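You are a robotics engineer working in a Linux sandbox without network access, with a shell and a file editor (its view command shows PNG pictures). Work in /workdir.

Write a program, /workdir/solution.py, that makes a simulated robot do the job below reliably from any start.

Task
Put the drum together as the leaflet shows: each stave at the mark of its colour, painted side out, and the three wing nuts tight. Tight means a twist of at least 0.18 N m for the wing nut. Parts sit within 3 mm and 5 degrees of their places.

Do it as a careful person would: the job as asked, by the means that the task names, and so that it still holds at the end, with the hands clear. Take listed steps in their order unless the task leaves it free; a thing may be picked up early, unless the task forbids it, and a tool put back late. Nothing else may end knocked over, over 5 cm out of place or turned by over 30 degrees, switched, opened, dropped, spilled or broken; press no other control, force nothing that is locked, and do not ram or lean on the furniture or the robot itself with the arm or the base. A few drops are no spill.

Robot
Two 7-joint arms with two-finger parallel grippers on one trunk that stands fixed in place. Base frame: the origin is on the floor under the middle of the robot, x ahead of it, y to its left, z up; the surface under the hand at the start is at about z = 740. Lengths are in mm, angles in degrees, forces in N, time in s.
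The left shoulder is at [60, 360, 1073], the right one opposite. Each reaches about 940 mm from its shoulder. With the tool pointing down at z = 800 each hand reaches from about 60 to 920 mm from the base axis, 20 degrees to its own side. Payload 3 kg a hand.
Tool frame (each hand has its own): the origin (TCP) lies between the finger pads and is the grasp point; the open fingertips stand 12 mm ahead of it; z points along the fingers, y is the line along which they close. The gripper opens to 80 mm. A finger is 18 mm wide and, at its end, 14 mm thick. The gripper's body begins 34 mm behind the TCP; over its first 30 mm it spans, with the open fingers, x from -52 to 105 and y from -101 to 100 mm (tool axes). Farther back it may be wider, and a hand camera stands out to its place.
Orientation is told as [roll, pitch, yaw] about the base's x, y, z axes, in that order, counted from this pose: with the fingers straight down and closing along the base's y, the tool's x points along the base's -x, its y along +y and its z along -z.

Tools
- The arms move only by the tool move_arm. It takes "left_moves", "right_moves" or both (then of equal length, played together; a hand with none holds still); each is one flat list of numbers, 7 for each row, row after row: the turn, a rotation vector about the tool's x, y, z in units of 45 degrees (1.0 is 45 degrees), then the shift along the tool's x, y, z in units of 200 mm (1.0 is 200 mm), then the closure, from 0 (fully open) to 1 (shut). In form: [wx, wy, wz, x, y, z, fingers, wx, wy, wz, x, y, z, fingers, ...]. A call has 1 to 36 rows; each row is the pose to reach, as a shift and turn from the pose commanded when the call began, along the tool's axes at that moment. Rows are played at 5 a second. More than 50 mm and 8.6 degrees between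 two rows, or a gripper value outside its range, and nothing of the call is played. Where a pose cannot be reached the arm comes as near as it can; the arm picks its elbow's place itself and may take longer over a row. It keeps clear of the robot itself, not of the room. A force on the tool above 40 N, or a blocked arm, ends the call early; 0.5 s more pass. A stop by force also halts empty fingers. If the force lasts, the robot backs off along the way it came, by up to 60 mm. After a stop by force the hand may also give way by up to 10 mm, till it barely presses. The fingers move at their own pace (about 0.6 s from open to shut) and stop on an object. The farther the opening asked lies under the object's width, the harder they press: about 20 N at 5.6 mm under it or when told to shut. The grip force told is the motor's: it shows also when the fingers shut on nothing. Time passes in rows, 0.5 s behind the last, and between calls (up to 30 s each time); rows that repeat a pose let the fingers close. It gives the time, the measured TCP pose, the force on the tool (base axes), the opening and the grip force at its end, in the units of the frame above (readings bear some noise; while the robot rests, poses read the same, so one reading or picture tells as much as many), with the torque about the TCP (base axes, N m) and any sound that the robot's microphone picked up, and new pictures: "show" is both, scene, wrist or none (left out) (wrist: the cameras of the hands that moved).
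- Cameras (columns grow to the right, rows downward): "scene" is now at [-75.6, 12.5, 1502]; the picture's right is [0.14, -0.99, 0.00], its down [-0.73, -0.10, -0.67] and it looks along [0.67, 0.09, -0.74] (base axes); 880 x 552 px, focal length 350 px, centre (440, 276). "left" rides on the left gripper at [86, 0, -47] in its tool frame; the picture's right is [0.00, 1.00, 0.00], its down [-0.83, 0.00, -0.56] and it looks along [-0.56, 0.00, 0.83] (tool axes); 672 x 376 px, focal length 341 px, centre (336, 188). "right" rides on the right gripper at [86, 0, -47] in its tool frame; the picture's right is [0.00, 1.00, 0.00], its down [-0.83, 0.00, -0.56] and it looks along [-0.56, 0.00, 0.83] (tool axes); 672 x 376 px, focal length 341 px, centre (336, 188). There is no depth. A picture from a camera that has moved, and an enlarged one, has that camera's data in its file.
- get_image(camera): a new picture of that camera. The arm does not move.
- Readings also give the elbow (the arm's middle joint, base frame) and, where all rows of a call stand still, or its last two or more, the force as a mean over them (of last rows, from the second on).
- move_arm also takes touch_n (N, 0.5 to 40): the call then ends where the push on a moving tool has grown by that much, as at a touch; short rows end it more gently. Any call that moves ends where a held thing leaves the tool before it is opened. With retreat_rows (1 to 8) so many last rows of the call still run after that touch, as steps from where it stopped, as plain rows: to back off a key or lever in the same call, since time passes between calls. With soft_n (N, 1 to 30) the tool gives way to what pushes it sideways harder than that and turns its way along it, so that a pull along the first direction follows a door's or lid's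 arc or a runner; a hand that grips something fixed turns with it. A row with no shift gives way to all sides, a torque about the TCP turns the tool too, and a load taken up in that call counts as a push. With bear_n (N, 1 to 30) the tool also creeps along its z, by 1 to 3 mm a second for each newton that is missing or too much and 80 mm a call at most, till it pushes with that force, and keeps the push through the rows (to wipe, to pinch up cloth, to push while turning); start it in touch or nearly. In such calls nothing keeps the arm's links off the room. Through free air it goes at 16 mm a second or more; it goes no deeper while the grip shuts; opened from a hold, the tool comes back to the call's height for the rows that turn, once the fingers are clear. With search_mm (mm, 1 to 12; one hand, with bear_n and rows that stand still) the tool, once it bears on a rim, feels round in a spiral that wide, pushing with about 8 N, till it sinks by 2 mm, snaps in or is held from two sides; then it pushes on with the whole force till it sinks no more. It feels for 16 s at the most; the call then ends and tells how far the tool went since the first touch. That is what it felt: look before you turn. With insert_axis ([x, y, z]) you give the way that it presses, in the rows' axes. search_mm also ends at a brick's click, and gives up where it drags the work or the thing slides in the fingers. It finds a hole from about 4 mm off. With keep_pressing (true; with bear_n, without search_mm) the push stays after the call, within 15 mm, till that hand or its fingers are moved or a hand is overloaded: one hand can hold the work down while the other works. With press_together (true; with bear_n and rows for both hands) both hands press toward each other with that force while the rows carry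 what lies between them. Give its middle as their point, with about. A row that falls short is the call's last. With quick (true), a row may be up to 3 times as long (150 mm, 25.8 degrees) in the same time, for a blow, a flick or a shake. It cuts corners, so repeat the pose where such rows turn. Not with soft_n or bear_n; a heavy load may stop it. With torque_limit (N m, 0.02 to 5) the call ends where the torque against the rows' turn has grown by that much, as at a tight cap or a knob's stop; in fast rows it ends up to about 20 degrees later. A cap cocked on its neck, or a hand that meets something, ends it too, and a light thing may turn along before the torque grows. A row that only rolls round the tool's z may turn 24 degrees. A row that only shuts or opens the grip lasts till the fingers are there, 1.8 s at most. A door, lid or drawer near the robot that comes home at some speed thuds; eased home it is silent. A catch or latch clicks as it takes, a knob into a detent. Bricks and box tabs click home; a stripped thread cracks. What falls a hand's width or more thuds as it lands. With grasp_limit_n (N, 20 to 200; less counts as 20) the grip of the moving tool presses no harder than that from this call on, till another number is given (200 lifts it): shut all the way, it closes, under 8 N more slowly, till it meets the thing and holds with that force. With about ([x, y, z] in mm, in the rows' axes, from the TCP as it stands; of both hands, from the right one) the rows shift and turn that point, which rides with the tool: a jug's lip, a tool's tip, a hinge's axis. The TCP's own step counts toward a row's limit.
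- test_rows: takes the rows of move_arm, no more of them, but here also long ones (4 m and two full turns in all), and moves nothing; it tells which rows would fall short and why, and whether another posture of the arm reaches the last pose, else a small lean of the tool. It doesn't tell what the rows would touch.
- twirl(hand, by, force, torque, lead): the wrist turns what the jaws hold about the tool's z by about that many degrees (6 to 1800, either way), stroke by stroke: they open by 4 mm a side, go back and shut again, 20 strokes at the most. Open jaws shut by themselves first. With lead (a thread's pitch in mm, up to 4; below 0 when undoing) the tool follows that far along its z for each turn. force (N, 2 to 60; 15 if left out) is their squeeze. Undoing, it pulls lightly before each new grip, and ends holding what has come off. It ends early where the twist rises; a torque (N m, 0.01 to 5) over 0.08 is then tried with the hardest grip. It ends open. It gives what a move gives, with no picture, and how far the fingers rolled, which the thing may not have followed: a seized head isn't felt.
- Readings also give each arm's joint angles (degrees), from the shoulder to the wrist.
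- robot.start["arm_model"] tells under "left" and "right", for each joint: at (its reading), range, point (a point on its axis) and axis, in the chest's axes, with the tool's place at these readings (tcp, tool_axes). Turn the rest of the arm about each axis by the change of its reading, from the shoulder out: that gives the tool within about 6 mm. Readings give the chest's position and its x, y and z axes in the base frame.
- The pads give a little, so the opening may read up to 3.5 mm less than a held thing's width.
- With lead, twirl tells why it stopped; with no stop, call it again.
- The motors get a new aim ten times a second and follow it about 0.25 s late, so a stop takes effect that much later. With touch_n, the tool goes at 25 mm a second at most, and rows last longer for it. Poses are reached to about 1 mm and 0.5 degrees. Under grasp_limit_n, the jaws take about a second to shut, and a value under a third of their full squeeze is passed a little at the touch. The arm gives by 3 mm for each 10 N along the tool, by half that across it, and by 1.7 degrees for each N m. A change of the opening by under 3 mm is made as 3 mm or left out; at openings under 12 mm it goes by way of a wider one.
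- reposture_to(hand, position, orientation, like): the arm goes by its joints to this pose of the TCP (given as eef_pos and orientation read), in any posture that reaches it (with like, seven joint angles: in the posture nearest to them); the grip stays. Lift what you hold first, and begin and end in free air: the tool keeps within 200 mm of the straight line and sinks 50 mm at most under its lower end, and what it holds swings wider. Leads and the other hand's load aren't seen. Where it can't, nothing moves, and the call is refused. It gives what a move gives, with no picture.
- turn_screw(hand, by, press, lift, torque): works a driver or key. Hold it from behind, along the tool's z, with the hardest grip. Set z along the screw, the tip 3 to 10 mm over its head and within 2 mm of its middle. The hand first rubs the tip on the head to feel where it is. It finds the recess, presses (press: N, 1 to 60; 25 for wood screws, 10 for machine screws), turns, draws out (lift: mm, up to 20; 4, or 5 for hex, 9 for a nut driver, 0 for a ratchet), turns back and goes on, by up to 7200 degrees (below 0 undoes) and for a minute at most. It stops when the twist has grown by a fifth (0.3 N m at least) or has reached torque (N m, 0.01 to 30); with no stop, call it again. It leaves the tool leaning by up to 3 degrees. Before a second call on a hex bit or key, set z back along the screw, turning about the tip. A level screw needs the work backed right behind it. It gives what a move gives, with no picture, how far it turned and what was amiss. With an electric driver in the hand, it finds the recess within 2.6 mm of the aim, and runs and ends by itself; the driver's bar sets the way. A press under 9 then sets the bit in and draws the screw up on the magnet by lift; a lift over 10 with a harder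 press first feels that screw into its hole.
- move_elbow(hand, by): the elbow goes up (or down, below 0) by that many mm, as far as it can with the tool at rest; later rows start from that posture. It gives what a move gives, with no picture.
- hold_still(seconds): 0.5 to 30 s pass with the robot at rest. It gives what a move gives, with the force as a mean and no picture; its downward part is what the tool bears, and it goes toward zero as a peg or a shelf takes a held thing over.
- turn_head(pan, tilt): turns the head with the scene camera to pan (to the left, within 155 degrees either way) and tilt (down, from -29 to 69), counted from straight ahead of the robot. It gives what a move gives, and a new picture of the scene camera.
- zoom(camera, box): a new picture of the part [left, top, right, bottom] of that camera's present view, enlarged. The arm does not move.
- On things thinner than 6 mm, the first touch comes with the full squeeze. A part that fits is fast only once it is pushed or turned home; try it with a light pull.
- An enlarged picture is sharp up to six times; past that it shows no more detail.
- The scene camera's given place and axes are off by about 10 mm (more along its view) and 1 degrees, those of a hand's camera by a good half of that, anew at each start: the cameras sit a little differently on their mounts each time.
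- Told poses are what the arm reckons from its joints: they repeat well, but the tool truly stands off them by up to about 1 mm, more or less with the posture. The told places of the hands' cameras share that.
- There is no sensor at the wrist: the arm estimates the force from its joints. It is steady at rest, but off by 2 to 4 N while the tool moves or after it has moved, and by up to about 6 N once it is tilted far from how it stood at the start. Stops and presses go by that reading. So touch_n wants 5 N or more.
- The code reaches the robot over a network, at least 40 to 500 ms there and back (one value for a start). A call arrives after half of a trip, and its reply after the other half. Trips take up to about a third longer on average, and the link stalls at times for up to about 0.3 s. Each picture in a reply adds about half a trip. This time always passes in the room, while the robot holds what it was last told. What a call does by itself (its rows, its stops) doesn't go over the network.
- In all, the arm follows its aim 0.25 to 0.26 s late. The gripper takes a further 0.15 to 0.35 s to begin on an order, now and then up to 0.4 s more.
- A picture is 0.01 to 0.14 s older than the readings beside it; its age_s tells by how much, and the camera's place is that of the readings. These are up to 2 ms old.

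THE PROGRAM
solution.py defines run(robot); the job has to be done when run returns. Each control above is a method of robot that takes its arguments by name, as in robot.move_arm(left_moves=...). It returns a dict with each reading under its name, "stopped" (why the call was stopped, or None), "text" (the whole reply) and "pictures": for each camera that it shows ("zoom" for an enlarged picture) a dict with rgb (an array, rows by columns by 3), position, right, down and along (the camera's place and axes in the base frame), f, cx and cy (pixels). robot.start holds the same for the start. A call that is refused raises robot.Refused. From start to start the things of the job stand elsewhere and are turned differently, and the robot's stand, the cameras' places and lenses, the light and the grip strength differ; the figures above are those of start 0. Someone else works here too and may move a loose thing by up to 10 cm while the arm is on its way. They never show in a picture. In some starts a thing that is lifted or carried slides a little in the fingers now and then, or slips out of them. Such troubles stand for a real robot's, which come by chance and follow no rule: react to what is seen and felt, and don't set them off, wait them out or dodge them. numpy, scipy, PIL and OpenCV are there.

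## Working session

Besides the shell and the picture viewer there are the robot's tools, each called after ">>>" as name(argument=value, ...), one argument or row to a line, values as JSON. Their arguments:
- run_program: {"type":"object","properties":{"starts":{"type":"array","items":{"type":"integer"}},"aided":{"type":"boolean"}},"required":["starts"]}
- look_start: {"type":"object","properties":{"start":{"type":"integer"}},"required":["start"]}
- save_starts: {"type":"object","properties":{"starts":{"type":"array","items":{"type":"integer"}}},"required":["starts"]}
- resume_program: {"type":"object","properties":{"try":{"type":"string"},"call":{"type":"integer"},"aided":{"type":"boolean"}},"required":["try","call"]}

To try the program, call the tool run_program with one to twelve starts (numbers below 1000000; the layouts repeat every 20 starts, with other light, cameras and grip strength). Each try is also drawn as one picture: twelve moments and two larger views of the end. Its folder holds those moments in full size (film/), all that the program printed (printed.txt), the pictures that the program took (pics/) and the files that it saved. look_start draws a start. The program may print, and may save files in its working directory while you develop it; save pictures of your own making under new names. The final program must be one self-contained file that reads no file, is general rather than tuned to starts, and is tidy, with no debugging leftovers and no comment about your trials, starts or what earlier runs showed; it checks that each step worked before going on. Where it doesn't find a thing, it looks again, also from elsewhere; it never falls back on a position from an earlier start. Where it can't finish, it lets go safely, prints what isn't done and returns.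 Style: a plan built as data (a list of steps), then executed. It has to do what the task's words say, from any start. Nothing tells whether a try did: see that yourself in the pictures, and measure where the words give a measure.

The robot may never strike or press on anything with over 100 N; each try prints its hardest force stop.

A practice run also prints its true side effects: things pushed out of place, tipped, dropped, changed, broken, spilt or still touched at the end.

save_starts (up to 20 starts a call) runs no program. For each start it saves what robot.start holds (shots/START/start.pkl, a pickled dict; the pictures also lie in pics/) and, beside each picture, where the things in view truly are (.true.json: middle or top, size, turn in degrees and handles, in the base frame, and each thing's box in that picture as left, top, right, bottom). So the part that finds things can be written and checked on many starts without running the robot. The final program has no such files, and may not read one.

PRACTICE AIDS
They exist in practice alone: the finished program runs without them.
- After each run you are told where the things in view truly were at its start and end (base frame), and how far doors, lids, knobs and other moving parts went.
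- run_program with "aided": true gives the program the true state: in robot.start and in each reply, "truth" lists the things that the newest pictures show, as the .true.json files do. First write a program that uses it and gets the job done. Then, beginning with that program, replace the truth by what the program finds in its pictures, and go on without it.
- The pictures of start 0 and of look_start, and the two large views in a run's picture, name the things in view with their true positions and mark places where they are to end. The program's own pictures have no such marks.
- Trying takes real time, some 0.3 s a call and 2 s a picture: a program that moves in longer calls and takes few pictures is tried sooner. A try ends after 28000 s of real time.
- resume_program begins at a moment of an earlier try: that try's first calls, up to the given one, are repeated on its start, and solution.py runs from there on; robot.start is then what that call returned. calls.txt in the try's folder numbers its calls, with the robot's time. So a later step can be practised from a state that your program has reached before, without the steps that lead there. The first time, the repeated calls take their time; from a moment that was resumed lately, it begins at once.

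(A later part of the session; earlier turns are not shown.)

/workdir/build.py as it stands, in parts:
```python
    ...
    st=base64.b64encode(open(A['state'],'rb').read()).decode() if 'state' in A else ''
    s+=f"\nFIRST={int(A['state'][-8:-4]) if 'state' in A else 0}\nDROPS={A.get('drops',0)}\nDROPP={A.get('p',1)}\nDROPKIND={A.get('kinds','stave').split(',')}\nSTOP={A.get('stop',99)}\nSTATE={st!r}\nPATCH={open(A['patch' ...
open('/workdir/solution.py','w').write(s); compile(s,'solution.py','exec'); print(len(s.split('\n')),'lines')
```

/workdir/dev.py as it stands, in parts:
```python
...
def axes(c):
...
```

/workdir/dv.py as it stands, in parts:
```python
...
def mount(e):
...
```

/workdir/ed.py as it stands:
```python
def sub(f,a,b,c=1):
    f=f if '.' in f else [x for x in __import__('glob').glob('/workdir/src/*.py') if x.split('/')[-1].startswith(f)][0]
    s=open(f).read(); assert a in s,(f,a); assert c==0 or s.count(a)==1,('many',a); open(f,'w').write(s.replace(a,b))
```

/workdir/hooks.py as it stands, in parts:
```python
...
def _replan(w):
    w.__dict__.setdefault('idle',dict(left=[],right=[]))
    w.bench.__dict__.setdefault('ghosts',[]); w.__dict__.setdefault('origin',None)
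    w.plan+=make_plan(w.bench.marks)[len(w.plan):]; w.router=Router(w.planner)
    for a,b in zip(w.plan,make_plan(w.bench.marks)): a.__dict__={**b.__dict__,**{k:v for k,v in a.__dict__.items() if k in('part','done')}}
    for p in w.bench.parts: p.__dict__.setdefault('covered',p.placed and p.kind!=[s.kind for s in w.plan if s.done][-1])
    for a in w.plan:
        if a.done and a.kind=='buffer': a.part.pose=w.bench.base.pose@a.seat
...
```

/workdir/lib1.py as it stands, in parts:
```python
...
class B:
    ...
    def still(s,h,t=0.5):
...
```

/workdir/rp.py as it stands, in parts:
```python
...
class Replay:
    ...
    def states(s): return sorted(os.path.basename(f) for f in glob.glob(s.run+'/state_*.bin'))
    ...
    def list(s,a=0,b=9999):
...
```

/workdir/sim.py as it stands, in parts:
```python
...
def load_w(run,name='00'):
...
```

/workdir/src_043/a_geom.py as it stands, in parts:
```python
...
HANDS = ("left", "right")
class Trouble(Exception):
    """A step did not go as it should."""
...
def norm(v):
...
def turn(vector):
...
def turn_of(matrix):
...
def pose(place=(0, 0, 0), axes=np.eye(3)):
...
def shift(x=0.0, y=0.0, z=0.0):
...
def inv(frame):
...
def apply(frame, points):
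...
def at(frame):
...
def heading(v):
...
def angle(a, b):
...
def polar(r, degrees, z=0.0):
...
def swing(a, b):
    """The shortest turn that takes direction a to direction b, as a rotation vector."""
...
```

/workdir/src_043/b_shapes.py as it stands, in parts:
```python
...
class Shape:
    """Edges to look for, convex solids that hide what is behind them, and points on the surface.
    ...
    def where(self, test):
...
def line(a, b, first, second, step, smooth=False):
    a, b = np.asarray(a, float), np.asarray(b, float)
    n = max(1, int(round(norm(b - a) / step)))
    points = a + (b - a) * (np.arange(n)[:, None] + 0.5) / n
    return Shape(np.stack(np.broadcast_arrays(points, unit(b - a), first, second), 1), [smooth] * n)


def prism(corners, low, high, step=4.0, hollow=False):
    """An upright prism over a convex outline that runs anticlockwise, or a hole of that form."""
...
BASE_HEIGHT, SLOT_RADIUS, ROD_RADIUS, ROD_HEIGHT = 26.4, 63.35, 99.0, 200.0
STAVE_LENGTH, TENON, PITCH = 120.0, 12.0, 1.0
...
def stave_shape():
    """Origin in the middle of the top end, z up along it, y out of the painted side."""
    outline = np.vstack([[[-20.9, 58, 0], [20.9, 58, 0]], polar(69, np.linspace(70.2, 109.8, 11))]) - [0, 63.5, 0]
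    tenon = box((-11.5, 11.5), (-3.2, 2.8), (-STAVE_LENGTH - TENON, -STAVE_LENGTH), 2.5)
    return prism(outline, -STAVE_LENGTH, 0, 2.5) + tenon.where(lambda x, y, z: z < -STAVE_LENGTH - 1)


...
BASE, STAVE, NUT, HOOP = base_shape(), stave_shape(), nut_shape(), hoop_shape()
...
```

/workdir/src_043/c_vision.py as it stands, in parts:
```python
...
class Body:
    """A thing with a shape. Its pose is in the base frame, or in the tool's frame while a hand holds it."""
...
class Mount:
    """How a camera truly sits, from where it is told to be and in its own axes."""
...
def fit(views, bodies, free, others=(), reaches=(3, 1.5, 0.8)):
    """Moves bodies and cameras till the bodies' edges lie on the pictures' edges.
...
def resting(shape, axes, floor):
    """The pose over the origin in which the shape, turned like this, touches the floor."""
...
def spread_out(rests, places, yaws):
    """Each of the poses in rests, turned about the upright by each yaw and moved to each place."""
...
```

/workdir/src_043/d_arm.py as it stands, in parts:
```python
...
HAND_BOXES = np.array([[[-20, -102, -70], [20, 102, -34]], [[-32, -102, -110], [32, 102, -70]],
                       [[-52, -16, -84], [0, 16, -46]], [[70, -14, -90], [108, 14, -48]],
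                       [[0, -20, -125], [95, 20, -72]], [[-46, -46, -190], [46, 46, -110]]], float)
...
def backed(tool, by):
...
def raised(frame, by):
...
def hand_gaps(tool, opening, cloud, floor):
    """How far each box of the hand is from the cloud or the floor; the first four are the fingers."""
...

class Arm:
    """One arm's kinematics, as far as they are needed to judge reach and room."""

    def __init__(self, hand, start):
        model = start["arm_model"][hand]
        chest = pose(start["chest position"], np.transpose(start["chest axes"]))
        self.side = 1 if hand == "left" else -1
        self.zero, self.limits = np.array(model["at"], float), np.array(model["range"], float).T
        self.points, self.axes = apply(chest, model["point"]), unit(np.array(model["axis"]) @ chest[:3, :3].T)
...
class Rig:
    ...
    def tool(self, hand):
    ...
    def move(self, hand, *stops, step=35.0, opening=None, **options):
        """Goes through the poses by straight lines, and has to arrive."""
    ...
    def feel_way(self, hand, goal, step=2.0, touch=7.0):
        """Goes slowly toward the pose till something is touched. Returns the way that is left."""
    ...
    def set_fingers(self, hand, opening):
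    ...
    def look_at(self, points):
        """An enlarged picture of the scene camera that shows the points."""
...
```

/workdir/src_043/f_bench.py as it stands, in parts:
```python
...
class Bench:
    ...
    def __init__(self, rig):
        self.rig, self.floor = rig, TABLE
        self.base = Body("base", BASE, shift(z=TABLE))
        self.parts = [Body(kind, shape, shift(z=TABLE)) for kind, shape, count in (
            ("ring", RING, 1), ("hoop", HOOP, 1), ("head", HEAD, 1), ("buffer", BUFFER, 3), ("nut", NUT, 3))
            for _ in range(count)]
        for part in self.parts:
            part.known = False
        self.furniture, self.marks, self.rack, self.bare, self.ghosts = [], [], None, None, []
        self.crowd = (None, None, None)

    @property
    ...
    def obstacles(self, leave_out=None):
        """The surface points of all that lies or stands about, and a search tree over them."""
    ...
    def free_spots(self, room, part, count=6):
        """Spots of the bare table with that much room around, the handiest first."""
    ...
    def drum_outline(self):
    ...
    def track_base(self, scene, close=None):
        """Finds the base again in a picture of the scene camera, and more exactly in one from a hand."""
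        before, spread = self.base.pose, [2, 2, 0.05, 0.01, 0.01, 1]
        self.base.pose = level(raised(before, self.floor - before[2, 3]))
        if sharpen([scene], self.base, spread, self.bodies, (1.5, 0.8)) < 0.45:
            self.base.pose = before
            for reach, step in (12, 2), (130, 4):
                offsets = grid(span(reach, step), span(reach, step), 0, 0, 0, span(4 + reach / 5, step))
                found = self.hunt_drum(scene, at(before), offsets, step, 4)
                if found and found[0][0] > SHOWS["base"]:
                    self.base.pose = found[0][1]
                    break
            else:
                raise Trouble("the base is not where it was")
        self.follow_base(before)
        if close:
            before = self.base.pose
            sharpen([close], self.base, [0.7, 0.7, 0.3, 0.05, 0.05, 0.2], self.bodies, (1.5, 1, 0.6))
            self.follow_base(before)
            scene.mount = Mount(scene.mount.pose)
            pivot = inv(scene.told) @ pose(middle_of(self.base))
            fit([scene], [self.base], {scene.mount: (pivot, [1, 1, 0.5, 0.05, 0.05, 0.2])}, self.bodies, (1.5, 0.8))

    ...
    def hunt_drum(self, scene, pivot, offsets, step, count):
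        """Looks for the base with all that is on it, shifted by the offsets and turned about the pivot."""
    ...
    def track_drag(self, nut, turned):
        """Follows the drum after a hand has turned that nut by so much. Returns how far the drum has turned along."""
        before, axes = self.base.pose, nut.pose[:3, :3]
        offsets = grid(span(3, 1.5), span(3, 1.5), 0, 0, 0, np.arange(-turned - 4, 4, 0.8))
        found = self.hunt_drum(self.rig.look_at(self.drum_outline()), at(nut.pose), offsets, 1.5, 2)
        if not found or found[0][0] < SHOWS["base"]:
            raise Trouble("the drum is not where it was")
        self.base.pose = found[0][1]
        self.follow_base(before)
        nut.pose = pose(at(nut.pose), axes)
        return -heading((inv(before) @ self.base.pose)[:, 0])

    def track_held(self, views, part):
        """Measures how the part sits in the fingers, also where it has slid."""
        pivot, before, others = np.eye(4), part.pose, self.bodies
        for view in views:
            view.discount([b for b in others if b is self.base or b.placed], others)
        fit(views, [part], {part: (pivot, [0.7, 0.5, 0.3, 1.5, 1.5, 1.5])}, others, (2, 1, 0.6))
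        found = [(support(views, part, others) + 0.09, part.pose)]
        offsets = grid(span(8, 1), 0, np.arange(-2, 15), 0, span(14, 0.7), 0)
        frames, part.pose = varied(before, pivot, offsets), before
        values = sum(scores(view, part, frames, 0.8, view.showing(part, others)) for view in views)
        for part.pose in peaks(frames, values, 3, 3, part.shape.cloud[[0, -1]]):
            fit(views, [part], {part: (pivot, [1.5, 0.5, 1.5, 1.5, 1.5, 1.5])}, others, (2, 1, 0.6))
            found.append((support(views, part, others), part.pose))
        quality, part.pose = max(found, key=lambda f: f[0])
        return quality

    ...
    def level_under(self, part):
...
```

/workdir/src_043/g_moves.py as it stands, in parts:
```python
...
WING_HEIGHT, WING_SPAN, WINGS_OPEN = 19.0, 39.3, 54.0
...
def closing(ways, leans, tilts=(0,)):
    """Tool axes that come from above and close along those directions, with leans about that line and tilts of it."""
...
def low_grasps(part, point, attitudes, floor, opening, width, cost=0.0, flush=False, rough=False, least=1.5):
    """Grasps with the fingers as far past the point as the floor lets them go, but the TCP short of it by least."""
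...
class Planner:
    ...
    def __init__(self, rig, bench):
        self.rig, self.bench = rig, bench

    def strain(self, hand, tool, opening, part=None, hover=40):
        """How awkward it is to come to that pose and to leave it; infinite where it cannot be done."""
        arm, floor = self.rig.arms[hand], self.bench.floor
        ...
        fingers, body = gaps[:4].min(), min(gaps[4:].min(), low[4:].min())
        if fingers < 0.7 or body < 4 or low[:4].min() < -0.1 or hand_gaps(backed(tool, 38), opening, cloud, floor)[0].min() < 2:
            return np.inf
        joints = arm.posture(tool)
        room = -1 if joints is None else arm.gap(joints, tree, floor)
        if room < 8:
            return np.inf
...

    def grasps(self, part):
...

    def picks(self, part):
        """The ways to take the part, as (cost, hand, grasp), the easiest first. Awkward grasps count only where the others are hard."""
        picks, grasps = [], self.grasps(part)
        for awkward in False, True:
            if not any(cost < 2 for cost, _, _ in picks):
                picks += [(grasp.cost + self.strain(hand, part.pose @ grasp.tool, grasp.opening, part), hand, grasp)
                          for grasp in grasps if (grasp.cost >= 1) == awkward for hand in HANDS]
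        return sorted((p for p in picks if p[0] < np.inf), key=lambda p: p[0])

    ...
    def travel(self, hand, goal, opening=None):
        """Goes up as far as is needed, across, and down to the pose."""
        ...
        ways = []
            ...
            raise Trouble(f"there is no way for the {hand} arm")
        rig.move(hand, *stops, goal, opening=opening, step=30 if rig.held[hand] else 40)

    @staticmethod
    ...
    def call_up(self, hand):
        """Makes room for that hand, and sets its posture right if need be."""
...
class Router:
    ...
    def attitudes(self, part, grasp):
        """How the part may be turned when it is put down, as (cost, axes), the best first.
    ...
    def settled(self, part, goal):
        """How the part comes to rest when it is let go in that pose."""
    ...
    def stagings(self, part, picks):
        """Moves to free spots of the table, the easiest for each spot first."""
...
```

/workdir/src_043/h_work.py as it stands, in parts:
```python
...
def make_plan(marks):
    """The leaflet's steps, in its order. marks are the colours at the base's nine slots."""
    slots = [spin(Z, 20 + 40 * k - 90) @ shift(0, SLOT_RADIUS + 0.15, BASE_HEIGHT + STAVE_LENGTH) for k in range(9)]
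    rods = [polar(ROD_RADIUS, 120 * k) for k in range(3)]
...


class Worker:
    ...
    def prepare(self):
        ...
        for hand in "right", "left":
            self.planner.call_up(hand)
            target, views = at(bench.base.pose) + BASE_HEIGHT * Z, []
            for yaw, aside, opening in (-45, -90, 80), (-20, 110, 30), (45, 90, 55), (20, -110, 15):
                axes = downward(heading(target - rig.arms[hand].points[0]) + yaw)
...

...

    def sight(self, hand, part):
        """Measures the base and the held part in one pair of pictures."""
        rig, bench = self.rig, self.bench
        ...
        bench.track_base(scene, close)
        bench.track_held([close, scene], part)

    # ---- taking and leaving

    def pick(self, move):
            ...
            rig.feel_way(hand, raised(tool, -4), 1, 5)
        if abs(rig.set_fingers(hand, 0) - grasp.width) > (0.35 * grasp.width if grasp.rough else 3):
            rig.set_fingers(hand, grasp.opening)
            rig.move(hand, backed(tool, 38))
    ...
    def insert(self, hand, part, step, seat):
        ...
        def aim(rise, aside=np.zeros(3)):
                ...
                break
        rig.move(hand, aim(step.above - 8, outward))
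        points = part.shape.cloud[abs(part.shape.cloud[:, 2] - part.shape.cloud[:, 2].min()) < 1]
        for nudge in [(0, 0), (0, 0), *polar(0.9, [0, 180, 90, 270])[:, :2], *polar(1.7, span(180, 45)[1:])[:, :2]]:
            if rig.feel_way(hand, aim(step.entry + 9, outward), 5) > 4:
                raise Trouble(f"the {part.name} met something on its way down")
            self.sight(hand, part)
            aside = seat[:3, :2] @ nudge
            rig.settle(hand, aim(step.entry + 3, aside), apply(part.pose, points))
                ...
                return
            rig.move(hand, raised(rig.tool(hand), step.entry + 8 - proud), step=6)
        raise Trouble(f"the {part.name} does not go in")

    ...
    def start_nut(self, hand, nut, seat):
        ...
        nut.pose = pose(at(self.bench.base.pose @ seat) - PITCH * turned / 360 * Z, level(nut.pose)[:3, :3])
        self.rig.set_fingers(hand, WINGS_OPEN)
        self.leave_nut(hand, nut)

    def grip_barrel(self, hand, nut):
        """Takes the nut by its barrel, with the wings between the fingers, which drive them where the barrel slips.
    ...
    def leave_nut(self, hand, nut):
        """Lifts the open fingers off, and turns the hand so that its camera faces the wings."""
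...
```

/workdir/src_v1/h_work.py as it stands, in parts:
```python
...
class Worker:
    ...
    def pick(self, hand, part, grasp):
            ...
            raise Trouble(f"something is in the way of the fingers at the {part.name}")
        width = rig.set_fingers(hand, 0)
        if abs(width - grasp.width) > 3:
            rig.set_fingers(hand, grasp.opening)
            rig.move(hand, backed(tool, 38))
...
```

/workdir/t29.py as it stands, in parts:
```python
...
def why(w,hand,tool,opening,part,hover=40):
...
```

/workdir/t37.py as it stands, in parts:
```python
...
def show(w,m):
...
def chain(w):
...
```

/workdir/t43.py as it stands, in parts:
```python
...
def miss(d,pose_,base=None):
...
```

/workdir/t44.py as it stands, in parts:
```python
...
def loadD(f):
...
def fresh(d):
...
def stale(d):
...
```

```bash
cd /workdir && cat > e1.py <<'EOF'
from ed import sub
# 1 stave insertion
sub('b_','''    return prism(outline, -STAVE_LENGTH, 0, 2.5) + tenon.where(lambda x, y, z: z < -STAVE_LENGTH - 1)
''','''    feet = prism(outline * [0.969, 1, 1], -STAVE_LENGTH, 0, 0.6).where(
        lambda x, y, z: (z < 0.1 - STAVE_LENGTH) & (abs(x) > 20.3) & (y < 1.4))
    return prism(outline, -STAVE_LENGTH, 0, 2.5) + tenon.where(lambda x, y, z: z < -STAVE_LENGTH - 1) + Shape(feet.edges, feet.smooth)
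''')
sub('h_','shift(0, SLOT_RADIUS + 0.15,','shift(0, SLOT_RADIUS + 0.65,')
sub('h_','''    def sight(self, hand, part):
        """Measures the base and the held part in one pair of pictures."""''','''    def sight(self, hand, part, hemmed=False):
        """Measures the base and the held part in one pair of pictures. Among its like, the part is left to the hand's camera."""''')
sub('h_','''        bench.track_held([close, scene], part)

''','''        if hemmed:
            bench.refine_held([close], part)
        else:
            bench.track_held([close, scene], part)

''')
sub('f_','''    def track_held(self, views, part):''','''    def refine_held(self, views, part):
        fit(views, [part], {part: (np.eye(4), [0.7, 0.5, 0.3, 1.5, 1.5, 1.5])}, self.bodies, (2, 1, 0.6))

    def track_held(self, views, part):''')
sub('f_','''        fit(views, [part], {part: (pivot, [0.7, 0.5, 0.3, 1.5, 1.5, 1.5])}, others, (2, 1, 0.6))
        found =''','''        self.refine_held(views, part)
        found =''')
sub('h_','''        rig.move(hand, aim(step.above - 8, outward))
        points =''','''        points =''')
sub('h_','''            if rig.feel_way(hand, aim(step.entry + 9, outward), 5) > 4:
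                raise Trouble(f"the {part.name} met something on its way down")
            self.sight(hand, part)
''','''            rig.move(hand, aim(step.above - 8, outward))
            if rig.feel_way(hand, aim(step.entry + 9, outward), 5) > 4:
                raise Trouble(f"the {part.name} met something on its way down")
            self.sight(hand, part, step.kind == "stave")
''')
sub('h_','''            rig.move(hand, raised(rig.tool(hand), step.entry + 8 - proud), step=6)
''','''            rig.move(hand, raised(rig.tool(hand), step.entry + 8 - proud), aim(step.entry + 9, outward), step=6)
            rig.move(hand, aim(step.above, outward), step=15)
            self.sight(hand, part)
''')
# 2 overhangs, tried grasps
sub('d_','''class Arm:''','''def overhung(tool, cloud, margin):
    """Whether a point of the cloud lies straight above the hand's body, or within that margin of it."""
    local = apply(inv(tool), cloud[(cloud[:, 2] > tool[2, 3]) & (abs(cloud - at(tool)).max(1) < 260)])
    reach = (HAND_BOXES + [[-margin], [margin]] - local[:, None, None]) / (1e-9 - tool[2, :3])
    return bool((np.maximum(reach.min(2).max(2), 0) < reach.max(2).min(2)).any())


class Arm:''')
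sub('g_','''        if fingers < 0.7 or body < 4 or low[:4].min() < -0.1 or hand_gaps(backed(tool, 38), opening, cloud, floor)[0].min() < 2:
            return np.inf
''','''        if fingers < 0.7 or body < 4 or low[:4].min() < -0.1 or hand_gaps(backed(tool, 38), opening, cloud, floor)[0].min() < 2:
            return np.inf
        if overhung(tool, cloud, 3) or overhung(backed(tool, 38), cloud, 3):
            return np.inf
''')
sub('g_','''        self.rig, self.bench = rig, bench

    def strain''','''        self.rig, self.bench, self.tried = rig, bench, []

    def strain''')
sub('g_','''        picks, grasps = [], self.grasps(part)
        for awkward in False, True:
            if not any(cost < 2 for cost, _, _ in picks):
                picks += [(grasp.cost + self.strain(hand, part.pose @ grasp.tool, grasp.opening, part), hand, grasp)
                          for grasp in grasps if (grasp.cost >= 1) == awkward for hand in HANDS]
''','''        picks, grasps = [], self.grasps(part)
        for awkward in False, True:
            if not any(cost < 2 for cost, _, _ in picks):
                picks += [(grasp.cost + self.strain(hand, tool, grasp.opening, part) + self.repeats(tool), hand, grasp)
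                          for grasp in grasps if (grasp.cost >= 1) == awkward for hand in HANDS for tool in [part.pose @ grasp.tool]]
''')
sub('g_','''    def picks(self, part):''','''    def repeats(self, tool):
        """How often a hand has gone for about that pose before, and the part is there still."""
        return sum(norm(at(tool) - at(t)) < 7 and abs(tool - t)[:3, :3].max() < 0.25 for t in self.tried)

    def picks(self, part):''')
sub('g_','''        rig.move(hand, *stops, goal, opening=opening, step=30 if rig.held[hand] else 40)
''','''        leaving, coming = (overhung(frame, self.bench.obstacles()[0], 12) for frame in (start, goal))
        if leaving:
            self.creep(hand, stops[0])
        rig.move(hand, *stops, *[goal][coming:], opening=opening, step=30 if rig.held[hand] else 40)
        if coming:
            self.creep(hand, goal)

    def creep(self, hand, goal):
        start = self.rig.tool(hand)
        if self.rig.feel_way(hand, goal, 5, 10) > 4:
            self.rig.move(hand, start, step=10)
            raise Trouble(f"something is in the way of the {hand} hand")
''')
sub('h_','''        planner.call_up(hand)
        planner.travel(hand, backed(planned @ move.grasp.tool, 38), move.grasp.opening)
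''','''        planner.tried.append(planned @ move.grasp.tool)
        planner.call_up(hand)
        planner.travel(hand, backed(planned @ move.grasp.tool, 38), move.grasp.opening)
''')
# 5 rough widths
sub('h_','''        if abs(rig.set_fingers(hand, 0) - grasp.width) > (0.35 * grasp.width if grasp.rough else 3):
''','''        width = rig.set_fingers(hand, 0)
        if not (3 < width < grasp.opening - 3 if grasp.rough else abs(width - grasp.width) < 3):
''')
# 4 drum tracked at each grip
sub('f_','''        self.crowd = (None, None, None)
''','''        self.crowd, self.at_drum = (None, None, None), rig.mounts["scene"]
''')
sub('f_','''            scene.mount = Mount(scene.mount.pose)
''','''            scene.mount = self.at_drum = Mount(scene.mount.pose)
''')
sub('f_','''        found = self.hunt_drum(self.rig.look_at(self.drum_outline()), at(nut.pose), offsets, 1.5, 2)
''','''        scene = self.rig.look_at(self.drum_outline())
        scene.mount = self.at_drum
        found = self.hunt_drum(scene, at(nut.pose), offsets, 1.5, 2)
''')
sub('h_','''                    self.rig.set_fingers(hand, WINGS_OPEN)
                self.leave_nut(hand, nut)
''','''                    self.rig.set_fingers(hand, WINGS_OPEN)
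                    self.bench.track_drag(nut, 8)
                self.leave_nut(hand, nut)
''')
sub('hooks.py','''    w.bench.__dict__.setdefault('ghosts',[]); w.__dict__.setdefault('origin',None)
    w.plan''','''    w.bench.__dict__.setdefault('ghosts',[]); w.__dict__.setdefault('origin',None); w.planner.__dict__.setdefault('tried',[]); w.bench.__dict__.setdefault('at_drum',w.rig.mounts['scene'])
    w.plan''')
EOF
python e1.py && cat > t48.py <<'EOF'
from t44 import *
for f in '/tmp/d0.pk','/tmp/d1.pk':
    for d in loadD(f):
        if not d['ok']: continue
        fresh(d); close,scene=d['views']; others=d['others']
        p=Body('stave',STAVE,d['pose'],d['hand'])
        sg=np.sign((inv(d['base']@d['seat'])@d['tool'])[0,0])
        fit([close],[p],{p:(np.eye(4),[0.7,.5,.3,1.5,1.5,1.5])},others,(2,1,.6))
        print((sg*miss(d,p.pose)[0]).round(1),miss(d,p.pose)[1].round(1),end=' | '); stale(d)
print(len(STAVE.edges))
EOF
python t48.py; cat > t49.py <<'EOF'
from t37 import *
R,w=load_w('043_start135','14_0382'); chain(w)
R,w=load_w('043_start121','17_0530'); print(R.states()); print([six(p.pose).round() for p in w.bench.parts if not p.placed],[p.pose[:3,2] for p in w.bench.parts if not p.placed]); chain(w)
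EOF
python t49.py
```

```text
0.1 0.5 | 0.2 0.5 | -0.5 0.2 | 0.7 0.4 | -0.8 0.9 | -1.4 0.3 | -0.9 0.5 | -1.1 1.0 | -0.5 0.9 | -0.3 0.2 | -0.0 0.6 | 0.1 0.8 | -1.7 1.2 | -0.7 1.2 | -0.7 0.3 | -0.8 0.3 | -1.0 0.3 | -0.3 0.5 | 0.4 0.0 | 3.6 0.2 | 3.6 0.5 | 2.1 0.3 | -0.9 0.3 | -0.8 0.5 | -0.4 0.0 | -1.0 1.1 | 3.8 -0.8 | 0.2 0.4 | -0.2 0.9 | 0.2 0.8 | 0.5 1.8 | -1.5 0.7 | -1.1 0.2 | -0.7 0.4 | 0.6 0.7 | -0.6 1.1 | -0.0 0.8 | 0.1 0.9 | -0.2 0.3 | -0.7 0.1 | 0.7 0.4 | -0.9 0.6 | -1.6 0.7 | 0.1 0.6 | -0.4 0.7 | 0.2 0.7 | 0.1 -0.1 | 1.6 0.3 | -0.7 0.3 | -0.7 0.4 | -1.2 0.7 | -0.3 0.6 | 0.7 -0.5 | 464
   buffer 3.2 right grasp [ 0. -0. 16.] [ 0.4 -0.1 -0.9] rough ('stage', [465.0, -35.0, 739.0], 1.0) 13
   buffer 0.7 right grasp [-0.  0. 14.] [ 0.  0. -1.]  seat 2
['state_00_0024.bin', 'state_01_0046.bin', 'state_02_0068.bin', 'state_03_0090.bin', 'state_04_0112.bin', 'state_05_0134.bin', 'state_06_0157.bin', 'state_07_0180.bin', 'state_08_0233.bin', 'state_09_0264.bin', 'state_10_0286.bin', 'state_11_0308.bin', 'state_12_0331.bin', 'state_13_0352.bin', 'state_14_0374.bin', 'state_15_0395.bin', 'state_16_0417.bin', 'state_17_0453.bin', 'state_17_0530.bin', 'state_17_0603.bin', 'state_18_0659.bin', 'state_19_0799.bin', 'state_99_0521.bin', 'state_99_0594.bin']
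[array([414., -78., 753., -67., 102.,  41.])] [array([ 0.35,  0.81, -0.46])]
   nut 4.6 left grasp [-8. -0. 14.] [0.9 0.  0.5]  ('stage', [411.0, -83.0, 749.0], 0.14) 10
   nut 3.1 left grasp [-6. -0. 15.] [ 1.   0.  -0.2]  ('stage', [413.0, -79.0, 744.0], 0.9) 2
   nut 0.5 right grasp [ 0. -0. 19.] [-0. -0. -1.]  seat 1
```

```bash
cd /workdir && cat > e2.py <<'EOF'
from ed import sub
sub('g_','''        tool = pose(apply(part.pose, point), axes) @ shift(x=3.3 * np.sign(round(axes[2, 0], 3)))
''','''        tool = pose(apply(part.pose, point), axes) @ shift(x=np.sign(round(axes[2, 0], 3)) * max(3.3, 6.4 * abs(axes[2, 0])))
''')
sub('g_','''        if depth < 9.5:''','''        if depth < 9.5 + flush:''')
sub('g_','''    out = low_grasps(nut, 17.5 * Z, closing(polar(1, wings), leans[:3] if roll > 0.12 else leans), floor, WINGS_OPEN, WING_SPAN - 3 * roll, 0, True)
''','''    tips = (15.5 if nut.pose[2, 2] < -0.25 else 17.5) * Z
    out = low_grasps(nut, tips, closing(polar(1, wings), leans[:3] if roll > 0.12 else leans), floor, WINGS_OPEN, WING_SPAN - 3 * roll, 0, True)
''')
sub('g_','''itertools.product(ends, (0, 12, 26))''','''itertools.product(ends, (0, 12, 24, 32))''')
EOF
python e2.py; cat > t49.py <<'EOF'
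from t37 import *
from t29 import why
R,w=load_w('043_start121','17_0530'); chain(w)
R,w=load_w('043_start121','17_0530'); b=w.bench; n=[p for p in b.parts if not p.placed][0]
for g in w.planner.grasps(n):
    if not g.rough: print(at(g.tool).round(1),g.tool[:3,2].round(2),[why(w,h,n.pose@g.tool,g.opening,n) for h in HANDS][0])
EOF
python t49.py
```

```text
   nut 4.6 left grasp [-7. -0. 12.] [0.9 0.  0.5]  ('stage', [411.0, -83.0, 749.0], 0.14) 13
   nut 2.5 left grasp [-6. -0. 15.] [ 1.   0.  -0.2]  ('stage', [413.0, -79.0, 745.0], 0.85) 3
   nut 0.5 right grasp [ 0. -0. 19.] [ 0. -0. -1.]  seat 1
[-6.7 -0.  12. ] [0.89 0.   0.46] l lean 0 wr 162 str 482 fing 63.8 body [ 55.  43.  79. 161.  97.  39.] low 47 room None => inf
[-8.8 -0.  13.1] [0.8 0.  0.6] l lean 9 wr 164 str 495 fing 64.0 body [ 59.  53.  81. 162. 110.  54.] low 45 room None => inf
[-7.  -0.   9.7] [0.95 0.   0.32] l lean 9 wr 159 str 471 fing 64.4 body [ 47.  29.  73. 153.  86.  32.] low 45 room 43 => inf
[-8.6 -0.   9.9] [0.62 0.   0.78] l lean 24 wr 169 str 525 fing 66.6 body [ 72.  76.  90. 167. 129.  88.] low 16 room None => inf
[-9.5 -0.  11.6] [1.   0.   0.06] l lean 24 wr 153 str 458 fing 59.3 body [ 28.   2.  59. 124.  68.   0.] low 36 room 6 => inf
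[-8. -0.  8.] [0.46 0.   0.89] l lean 35 wr 172 str 551 fing 67.4 body [ 81.  92.  99. 168. 141. 110.] low -7 room None => inf
[-10.8  -0.   13.2] [ 0.99  0.   -0.13] l lean 35 wr 149 str 454 fing 53.6 body [ 16.   0.  49. 106.  58.   0.] low 24 room -21 => inf
[-7.4 -0.   7.1] [0.3  0.   0.95] l lean 45 wr 174 str 576 fing 68.0 body [ 89. 106. 108. 168. 148. 131.] low -27 room None => inf
[-11.2  -0.   14.3] [ 0.95  0.   -0.3 ] l lean 45 wr 146 str 454 fing 47.8 body [ 8.  0. 39. 94. 50.  0.] low 12 room -33 => inf
[-6.7 -0.  12. ] [0.89 0.   0.46] l lean 0 wr -18 str 482 fing 63.8 body [ 55.  43. 105.  44.  35.  39.] low 47 room 59 => 0.2
[-7.  -0.   9.7] [0.95 0.   0.32] l lean 9 wr -21 str 471 fing 64.4 body [ 47.  29. 101.  36.  33.  32.] low 45 room 43 => 0.4
[-8.8 -0.  13.1] [0.8 0.  0.6] l lean 9 wr -16 str 495 fing 64.0 body [ 59.  53. 109.  48.  44.  54.] low 45 room 64 => 0.2
[-9.5 -0.  11.6] [1.   0.   0.06] l lean 24 wr -27 str 458 fing 59.3 body [28.  2. 86. 21. 24.  0.] low 16 room 6 => inf
[-8.6 -0.   9.9] [0.62 0.   0.78] l lean 24 wr -11 str 525 fing 66.6 body [ 72.  76. 118.  61.  67.  88.] low 36 room 82 => 0.3
[-10.8  -0.   13.2] [ 0.99  0.   -0.13] l lean 35 wr -31 str 454 fing 53.6 body [16.  0. 79. 14. 16.  0.] low -7 room -21 => inf
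[-8. -0.  8.] [0.46 0.   0.89] l lean 35 wr -8 str 551 fing 67.4 body [ 81.  92. 124.  72.  80. 110.] low 24 room 103 => 0.5
[-11.2  -0.   14.3] [ 0.95  0.   -0.3 ] l lean 45 wr -34 str 454 fing 47.8 body [ 8.  0. 74. 11.  7.  0.] low -27 room -33 => inf
[-7.4 -0.   7.1] [0.3  0.   0.95] l lean 45 wr -6 str 576 fing 68.0 body [ 89. 106. 128.  83.  91. 131.] low 12 room 98 => 1.0
```

```bash
cd /workdir && cat > e2.py <<'EOF'
from ed import sub
sub('g_','''        """How the part comes to rest when it is let go in that pose."""''','''        """How the part comes to rest when it is let go in that pose. A nut on its side may well tip onto its wings."""''')
sub('g_','''        axes = turn(swing(axes[:, 2], Z * np.sign(axes[2, 2]) if upright else axes[:, 2] * [1, 1, 0])) @ axes
''','''        lying = polar(1, heading(axes[:, 2]), -0.49 * (part.kind == "nut"))
        axes = turn(swing(axes[:, 2], Z * np.sign(axes[2, 2]) if upright else lying)) @ axes
''')
sub('h_','''        tool = part.pose @ grasp.tool
        rig.move(hand, backed(tool, 26))
''','''        tool = part.pose @ grasp.tool
        if norm(turn_of(inv(rig.tool(hand)) @ tool)) > 12:
            return False
        rig.move(hand, backed(tool, 26))
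''')
EOF
python e2.py; cat > t49.py <<'EOF'
from t37 import *
from t29 import why
R,w=load_w('043_start121','17_0530'); chain(w)
R,w=load_w('043_start121','17_0453'); chain(w)
EOF
python t49.py; python build.py state=runs/043_start121/state_17_0530.bin stop=18
```

```text
   X the nut cannot be taken where it is 195
   X the nut cannot be taken where it is 171
2328 lines
```

>>> resume_program(
  try="runs/043_start121",
  call=530,
)

```text
start 121: the program ran to its end; ended at 1245 s after 49 calls; force stops 1, the hardest at 40 N; side effects: none; picture: runs/044_start121/film.png
truly, at the start (base frame, mm): drum base middle [598.0, 55.0, 840.0], turned -90.0 degrees; red stave middle [635.0, 384.0, 814.0], turned -92.0 degrees; white stave middle [678.0, 304.0, 814.0], turned -92.0 degrees; blue stave middle [721.0, 225.0, 814.0], turned -92.0 degrees; red stave middle [676.0, 226.0, 814.0], turned -92.0 degrees; white stave middle [727.0, 381.0, 814.0], turned -92.0 degrees; blue stave middle [632.0, 306.0, 814.0], turned -92.0 degrees; red stave middle [724.0, 303.0, 814.0], turned -92.0 degrees; white stave middle [630.0, 228.0, 814.0], turned -92.0 degrees; blue stave middle [681.0, 382.0, 814.0], turned -92.0 degrees; bearing ring middle [477.0, -169.0, 750.0], turned 93.0 degrees; drum head middle [675.0, -150.0, 751.0], turned -90.0 degrees; tension hoop middle [483.0, 323.0, 748.0], turned -90.0 degrees; buffer middle [482.0, -291.0, 746.0], turned -161.0 degrees; buffer middle [401.0, -306.0, 746.0], turned -173.0 degrees; buffer middle [523.0, -333.0, 746.0], turned 19.0 degrees
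truly, at the end (base frame, mm): drum base middle [598.0, 55.0, 840.0], turned -90.0 degrees; white stave middle [534.0, 14.0, 820.0], turned -52.0 degrees; blue stave middle [535.0, 96.0, 820.0], turned -131.0 degrees; blue stave middle [573.0, -9.0, 820.0], turned -10.0 degrees; red stave middle [520.0, 55.0, 820.0], turned -91.0 degrees; white stave middle [574.0, 118.0, 820.0], turned -170.0 degrees; bearing ring middle [585.0, 55.0, 889.0], turned 47.0 degrees; drum head middle [586.0, 56.0, 905.0], turned -75.0 degrees; tension hoop middle [598.0, 56.0, 911.0], turned -90.0 degrees; buffer middle [534.0, -31.0, 925.0], turned -125.0 degrees; buffer middle [684.0, 54.0, 925.0], turned -123.0 degrees; buffer middle [536.0, 140.0, 925.0], turned 42.0 degrees; wing nut middle [535.0, 141.0, 948.0], turned -115.0 degrees; wing nut middle [683.0, 54.0, 948.0], turned -146.0 degrees; wing nut middle [418.0, -68.0, 747.0], turned 157.0 degrees; red lunch pot middle [446.0, 670.0, 767.0], turned -90.0 degrees
the nut cannot be taken where it is
the nut cannot be taken where it is
the nut cannot be taken where it is
the nut cannot be taken where it is
the nut cannot be taken where it is
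the nut cannot be taken where it is
['nut', 'running down of the nuts', 'tightening of the nuts']
```

```bash
cd /workdir && cat > t49.py <<'EOF'
from t37 import *
from t29 import why
R,w=load_w('043_start121','17_0530'); b=w.bench; n=[p for p in b.parts if not p.placed][0]
print(b.free_spots(40,n))
n.pose=pose([430,-200,0])@resting(NUT,turn(-120*Z)@turn(116*Y),b.floor)
for c,h,g in w.planner.picks(n):
    if not g.rough and g.tool[2,2]<-0.1:
        print(round(c,2),h,at(g.tool).round(1),g.tool[:3,2].round(2),g.tool[:3,0].round(2))
        for more,axes in w.router.attitudes(n,g):
            goal=spread_out(resting(NUT,axes,b.floor),np.array([[430,-200.]]),[0])[0]
            print('    ',round(more,2),round(axes[2,2],2),why(w,h,raised(goal@g.tool,1),g.opening,n))
EOF
python t49.py
```

```text
[array([415.  , -75.  , 740.08]), array([ 460.  , -130.  ,  740.08]), array([ 525.  , -160.  ,  740.08]), array([ 595.  , -145.  ,  740.08]), array([410.  , 145.  , 740.08]), array([ 665.  , -125.  ,  740.08])]
0.86 left [-10.4   0.   13.4] [ 0.99  0.   -0.16] [-0.16 -0.   -0.99]
     0.0 1.0 l lean 81 wr -37 str 584 fing 141.6 body [104.  63.  96.  89.  48.   0.] low -85 room -49 => inf
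     0.4 0.98 l lean 69 wr -36 str 570 fing 143.0 body [106.  66. 107.  71.  36.   0.] low -66 room -44 => inf
     0.8 0.91 l lean 57 wr -34 str 561 fing 147.0 body [115.  79. 119.  51.  23.   5.] low -43 room -43 => inf
     1.07 0.85 l lean 49 wr -32 str 558 fing 150.9 body [123.  86. 127.  42.  34.  17.] low -28 room -33 => inf
     4 0.14 l lean 1 wr -18 str 595 fing 180.8 body [177. 165. 200.  93. 101. 146.] low 55 room 101 => 0.0
1.86 left [-10.7  -0.   14.4] [ 0.95  0.   -0.33] [-0.33 -0.   -0.95]
     0.0 1.0 l lean 71 wr -36 str 573 fing 141.2 body [104.  63. 103.  73.  38.   0.] low -71 room -41 => inf
     0.4 0.98 l lean 59 wr -34 str 562 fing 144.6 body [111.  77. 115.  54.  22.   2.] low -49 room -48 => inf
     0.8 0.91 l lean 47 wr -32 str 558 fing 150.5 body [124.  87. 128.  40.  33.  19.] low -24 room -32 => inf
     1.07 0.85 l lean 39 wr -30 str 558 fing 155.5 body [131.  97. 138.  44.  38.  35.] low -7 room -8 => inf
     4 0.14 l lean 11 wr -15 str 612 fing 179.9 body [185. 183. 200. 104. 121. 170.] low 52 room 124 => 0.1
```

```bash
cd /workdir && cat > e2.py <<'EOF'
from ed import sub
sub('g_','''leans = (0, -9, 9, -24, 24, -35, 35, -45, 45)''','''leans = (0, -9, 9, -20, 20, -29, 29, -43, 43)''')
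sub('g_','''(0, 12, 24, 32)''','''(0, 12, 24, 34)''')
EOF
python e2.py; cat > t49.py <<'EOF'
from t37 import *
from t29 import why
R,w=load_w('043_start121','17_0530'); b=w.bench; n=[p for p in b.parts if not p.placed][0]
n.pose=pose([460,-160,0])@resting(NUT,turn(60*Z)@turn(116*Y),b.floor)
n.pose=pose([440,-220,0])@resting(NUT,turn(-150*Z)@turn(116*Y),b.floor)
for c,h,g in w.planner.picks(n):
    if not g.rough and g.tool[2,2]<0.1:
        print(round(c,2),h,at(g.tool).round(1),g.tool[:3,2].round(2),g.tool[:3,0].round(2),why(w,h,n.pose@g.tool,g.opening,n))
        for more,axes in w.router.attitudes(n,g)[2:4]:
            goal=spread_out(resting(NUT,axes,b.floor),np.array([[430,-200.]]),[0])[0]
            print('    ',round(more,2),round(axes[2,2],2),why(w,h,raised(goal@g.tool,1),g.opening,n))
R,w=load_w('043_start121','17_0530'); chain(w)
EOF
timeout 500 python t49.py
```

```text
0.54 left [-9.9 -0.  12.7] [ 1.    0.   -0.05] [-0.05  0.   -1.  ] l lean 29 wr -39 str 622 fing 173.6 body [174. 190. 200. 150. 162. 200.] low 31 room 108 => 0.3
     0.8 0.91 l lean 63 wr -64 str 655 fing 126.3 body [ 84.  51. 119.  80.  60.  45.] low -54 room -42 => inf
     1.13 0.83 l lean 53 wr -63 str 639 fing 130.4 body [ 94.  61. 126.  71.  60.  46.] low -35 room -24 => inf
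1.16 left [-10.7  -0.   14.2] [ 0.96 -0.   -0.29] [-0.29 -0.   -0.96] l lean 43 wr -36 str 633 fing 174.2 body [185. 200. 200. 168. 185. 200.] low 14 room 94 => 0.9
     0.8 0.91 l lean 49 wr -62 str 634 fing 130.3 body [ 96.  63. 128.  69.  62.  46.] low -28 room -15 => inf
     1.13 0.83 l lean 39 wr -60 str 621 fing 136.3 body [109.  74. 138.  71.  72.  45.] low -7 room 13 => inf
   X the nut cannot be taken where it is 227
```

```bash
cd /workdir && cat > t49.py <<'EOF'
from t37 import *
from t29 import why
R,w=load_w('043_start121','17_0530'); b=w.bench; n=[p for p in b.parts if not p.placed][0]
n.pose=pose([500,-220,0])@resting(NUT,turn(-100*Z)@turn(116*Y),b.floor)
for g in w.planner.grasps(n):
    h='right'
    if not g.rough and g.tool[2,2]<0.3 and g.tool[2,0]>0:
        print(h,at(g.tool).round(1),g.tool[:3,2].round(2),g.tool[:3,0].round(2),why(w,h,n.pose@g.tool,g.opening,n))
        for more,axes in w.router.attitudes(n,g)[2:4]:
            goal=spread_out(resting(NUT,axes,b.floor),np.array([[500,-220.]]),[0])[0]
            print('    ',round(more,2),round(axes[2,2],2),why(w,h,raised(goal@g.tool,1),g.opening,n))
print(NUT.cloud.mean(0))
EOF
timeout 500 python t49.py; grep -h "take_stock" runs/04[1-3]*/log.txt | head -0; cat > t50.py <<'EOF'
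from sim import *
import collections
C=collections.Counter()
for run in sorted(glob.glob('runs/04[12]_start*')):
    R,w=load_w(run[5:])
    for p in w.bench.parts:
        if p.kind=='nut' and p.known: C[(round(angle(p.pose[:3,2],Z)/10)*10,round(abs(p.pose[2,1]),1))]+=1
print(sorted(C.items()))
EOF
python t50.py
```

```text
right [-6.8  0.  10. ] [0.96 0.   0.29] [-0.29 -0.    0.96] r lean 9 wr 21 str 378 fing 171.3 body [172. 173. 149. 200. 200. 158.] low 45 room 109 => 0.1
     0.8 0.91 r lean 83 wr -1 str 589 fing 137.6 body [ 99.  59.  85. 103.  53.   0.] low -30 room -49 => inf
     1.13 0.83 r lean 73 wr -1 str 563 fing 138.1 body [100.  59.  77. 119.  65.   0.] low -18 room -41 => inf
right [-8.6  0.  11.3] [0.99 0.   0.1 ] [-0.1  -0.    0.99] r lean 20 wr 26 str 368 fing 171.5 body [182. 190. 163. 200. 200. 182.] low 24 room 109 => 0.4
     0.8 0.91 r lean 72 wr -1 str 562 fing 136.4 body [ 98.  57.  75. 119.  64.   0.] low -17 room -42 => inf
     1.13 0.83 r lean 62 wr 0 str 534 fing 138.9 body [104.  69.  73. 135.  74.   0.] low -4 room -53 => inf
right [-9.9  0.  12.7] [ 1.    0.   -0.05] [ 0.05 -0.    1.  ] r lean 29 wr 30 str 364 fing 172.2 body [190. 200. 174. 200. 200. 200.] low 5 room 110 => 1.4
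     0.8 0.91 r lean 63 wr 0 str 538 fing 137.1 body [102.  66.  71. 132.  71.   0.] low -5 room -49 => inf
     1.13 0.83 r lean 53 wr 2 str 510 fing 141.3 body [111.  77.  76. 148.  84.   4.] low 8 room -42 => inf
right [-10.7   0.   14.2] [ 0.96  0.   -0.29] [ 0.29 -0.    0.96] r lean 43 wr 36 str 365 fing 172.9 body [200. 200. 193. 200. 200. 200.] low -23 room 101 => inf
     0.8 0.91 r lean 49 wr 2 str 500 fing 141.1 body [113.  78.  78. 153.  88.   9.] low 13 room -39 => inf
     1.13 0.83 r lean 39 wr 4 str 473 fing 147.3 body [124.  90.  91. 173. 105.  29.] low 27 room -17 => inf
[-0.   -0.    9.03]
[((0, 0.0), 14), ((90, 0.0), 46)]
```

```bash
cd /workdir && cat > e2.py <<'EOF'
from ed import sub
sub('g_','''        out = [(4, turn(swing(axes[:, 2], polar(1, heading(axes[:, 2]), 0.14 * (part.kind == "nut")))) @ axes)]''','''        out = [(8, turn(swing(axes[:, 2], axes[:, 2] * [1, 1, 0])) @ axes)]''')
EOF
python e2.py; cat > t49.py <<'EOF'
from t37 import *
R,w=load_w('043_start121','17_0530'); chain(w)
R,w=load_w('043_start121','17_0453');print([six(p.pose).round() for p in w.bench.parts if not p.placed]); chain(w)
EOF
timeout 560 python t49.py
```

```text
   X the nut cannot be taken where it is 234
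[array([ 720., -286.,  748.,  -18.,   88.,   18.])]
   nut 4.9 right grasp [-5.  0. 18.] [ 1. -0. -0.]  ('stage', [413.0, -70.0, 745.0], 0.83) 2
   nut 0.6 right grasp [ 0.  0. 19.] [-0.  0. -1.]  seat 1
```

```bash
cd /workdir && cat > t49.py <<'EOF'
from t37 import *
from t29 import why
R,w=load_w('043_start121','17_0530'); b=w.bench; n=[p for p in b.parts if not p.placed][0]
picks=w.planner.picks(n); print([(round(c,1),h[0],g.rough) for c,h,g in picks[:14]])
before=n.pose
for m in itertools.islice(w.router.stagings(n,picks),12):
    n.pose=w.router.settled(n,m.goal)
    p2=w.planner.picks(n)
    print(show(w,m),round(heading(m.goal[:,2])),[(round(c,1),h[0],round(g.tool[2,2],2),round(g.tool[2,0])) for c,h,g in p2[:14] if not g.rough and g.tool[2,2]<0.05])
    n.pose=before
EOF
timeout 560 python t49.py
```

```text
[(0.1, 'r', False), (0.2, 'l', False), (0.2, 'r', False), (0.2, 'l', False), (0.4, 'l', False), (0.5, 'r', False), (0.5, 'l', False), (0.5, 'r', False), (0.5, 'l', False), (1.1, 'l', False)]
('nut', 8.5, 'left', 'grasp', array([-7., -0., 12.]), array([0.9, 0. , 0.5]), '', ('stage', [411.0, -83.0, 749.0], -0.0)) 67 []
('nut', 8.5, 'left', 'grasp', array([-7., -0., 12.]), array([0.9, 0. , 0.5]), '', ('stage', [407.0, -78.0, 749.0], -0.0)) 22 []
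('nut', 8.7, 'left', 'grasp', array([-7., -0., 12.]), array([0.9, 0. , 0.5]), '', ('stage', [418.0, -83.0, 749.0], -0.0)) 112 [(0.6, 'r', -0.05, -1), (1.2, 'r', -0.29, -1)]
('nut', 8.8, 'left', 'grasp', array([-7., -0., 12.]), array([0.9, 0. , 0.5]), '', ('stage', [407.0, -71.0, 749.0], -0.0)) -23 []
('nut', 8.5, 'left', 'grasp', array([-7., -0., 12.]), array([0.9, 0. , 0.5]), '', ('stage', [456.0, -138.0, 749.0], -0.0)) 67 []
('nut', 8.5, 'left', 'grasp', array([-7., -0., 12.]), array([0.9, 0. , 0.5]), '', ('stage', [452.0, -133.0, 749.0], -0.0)) 22 []
('nut', 8.5, 'left', 'grasp', array([-7., -0., 12.]), array([0.9, 0. , 0.5]), '', ('stage', [463.0, -138.0, 749.0], -0.0)) 112 []
('nut', 9.0, 'left', 'grasp', array([-7., -0., 12.]), array([0.9, 0. , 0.5]), '', ('stage', [452.0, -126.0, 749.0], -0.0)) -23 []
('nut', 8.6, 'left', 'grasp', array([-7., -0., 12.]), array([0.9, 0. , 0.5]), '', ('stage', [517.0, -163.0, 749.0], -0.0)) 22 []
('nut', 8.6, 'left', 'grasp', array([-7., -0., 12.]), array([0.9, 0. , 0.5]), '', ('stage', [521.0, -168.0, 749.0], -0.0)) 67 []
('nut', 8.8, 'right', 'grasp', array([-7., -0., 10.]), array([0.9, 0. , 0.3]), '', ('stage', [528.0, -168.0, 749.0], -0.0)) 112 []
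('nut', 9.0, 'right', 'grasp', array([-7., -0., 10.]), array([0.9, 0. , 0.3]), '', ('stage', [533.0, -164.0, 749.0], -0.0)) 157 [(0.9, 'r', -0.05, -1)]
```

```bash
cd /workdir && cat > t49.py <<'EOF'
from t37 import *
from t29 import why
R,w=load_w('043_start121','17_0530'); b=w.bench; n=[p for p in b.parts if not p.placed][0]
picks=w.planner.picks(n)
before=n.pose
for m in list(itertools.islice(w.router.stagings(n,picks),12))[-2:]:
    n.pose=w.router.settled(n,m.goal); print(six(n.pose),n.pose[:3,2],n.pose[:3,1],b.level_under(n),b.floor)
    for g in w.planner.grasps(n):
        if not g.rough and g.tool[2,2]<0.2 and g.tool[2,0]>0: print(g.tool[:3,2],[why(w,h,n.pose@g.tool,g.opening,n) for h in HANDS])
    n.pose=before
EOF
timeout 560 python t49.py
```

```text
[ 528.02 -167.52  752.62 -107.14   72.28   66.7 ] [-0.33  0.83 -0.44] [-0.93 -0.37 -0.  ] 740.0767196472127 740.0767196472127
[0.99 0.   0.11] ['l lean 20 wr 23 str 563 fing 80.5 body [64. 40. 89. 31. 36.  1.] low 24 room 9 => inf', 'r lean 20 wr -145 str 442 fing 80.5 body [64. 40. 89. 31. 36.  1.] low 24 room None => inf']
[ 1.    0.   -0.05] ['l lean 29 wr 22 str 547 fing 74.2 body [54. 25. 77. 26. 33.  1.] low 5 room -8 => inf', 'r lean 29 wr -148 str 450 fing 74.2 body [54. 25. 77. 26. 33.  1.] low 5 room None => inf']
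[ 0.96  0.   -0.29] ['l lean 43 wr 20 str 534 fing 65.1 body [41.  6. 62. 26. 20.  0.] low -23 room -3 => inf', 'r lean 43 wr -153 str 469 fing 65.1 body [41.  6. 62. 26. 20.  0.] low -23 room None => inf']
[ 532.45 -163.19  752.62 -140.27   28.55   87.42] [-0.83  0.35 -0.44] [-0.39 -0.92 -0.  ] 740.0767196472127 740.0767196472127
[0.99 0.   0.11] ['l lean 20 wr 73 str 565 fing 59.0 body [ 18.  18. 105. 107. 100.  63.] low 24 room 28 => 1.0', 'r lean 20 wr -98 str 396 fing 59.0 body [ 18.  18. 105. 107. 100.  63.] low 24 room 66 => 0.7']
[ 1.    0.   -0.05] ['l lean 29 wr 74 str 549 fing 58.3 body [ 18.  18. 104. 106. 100.  64.] low 5 room 34 => 1.8', 'r lean 29 wr -102 str 386 fing 58.3 body [ 18.  18. 104. 106. 100.  64.] low 5 room 73 => 1.7']
[ 0.96  0.   -0.29] ['l lean 43 wr 77 str 536 fing 57.5 body [ 18.  18. 103. 105. 102.  72.] low -23 room 34 => inf', 'r lean 43 wr -107 str 380 fing 57.5 body [ 18.  18. 103. 105. 102.  72.] low -23 room None => inf']
```

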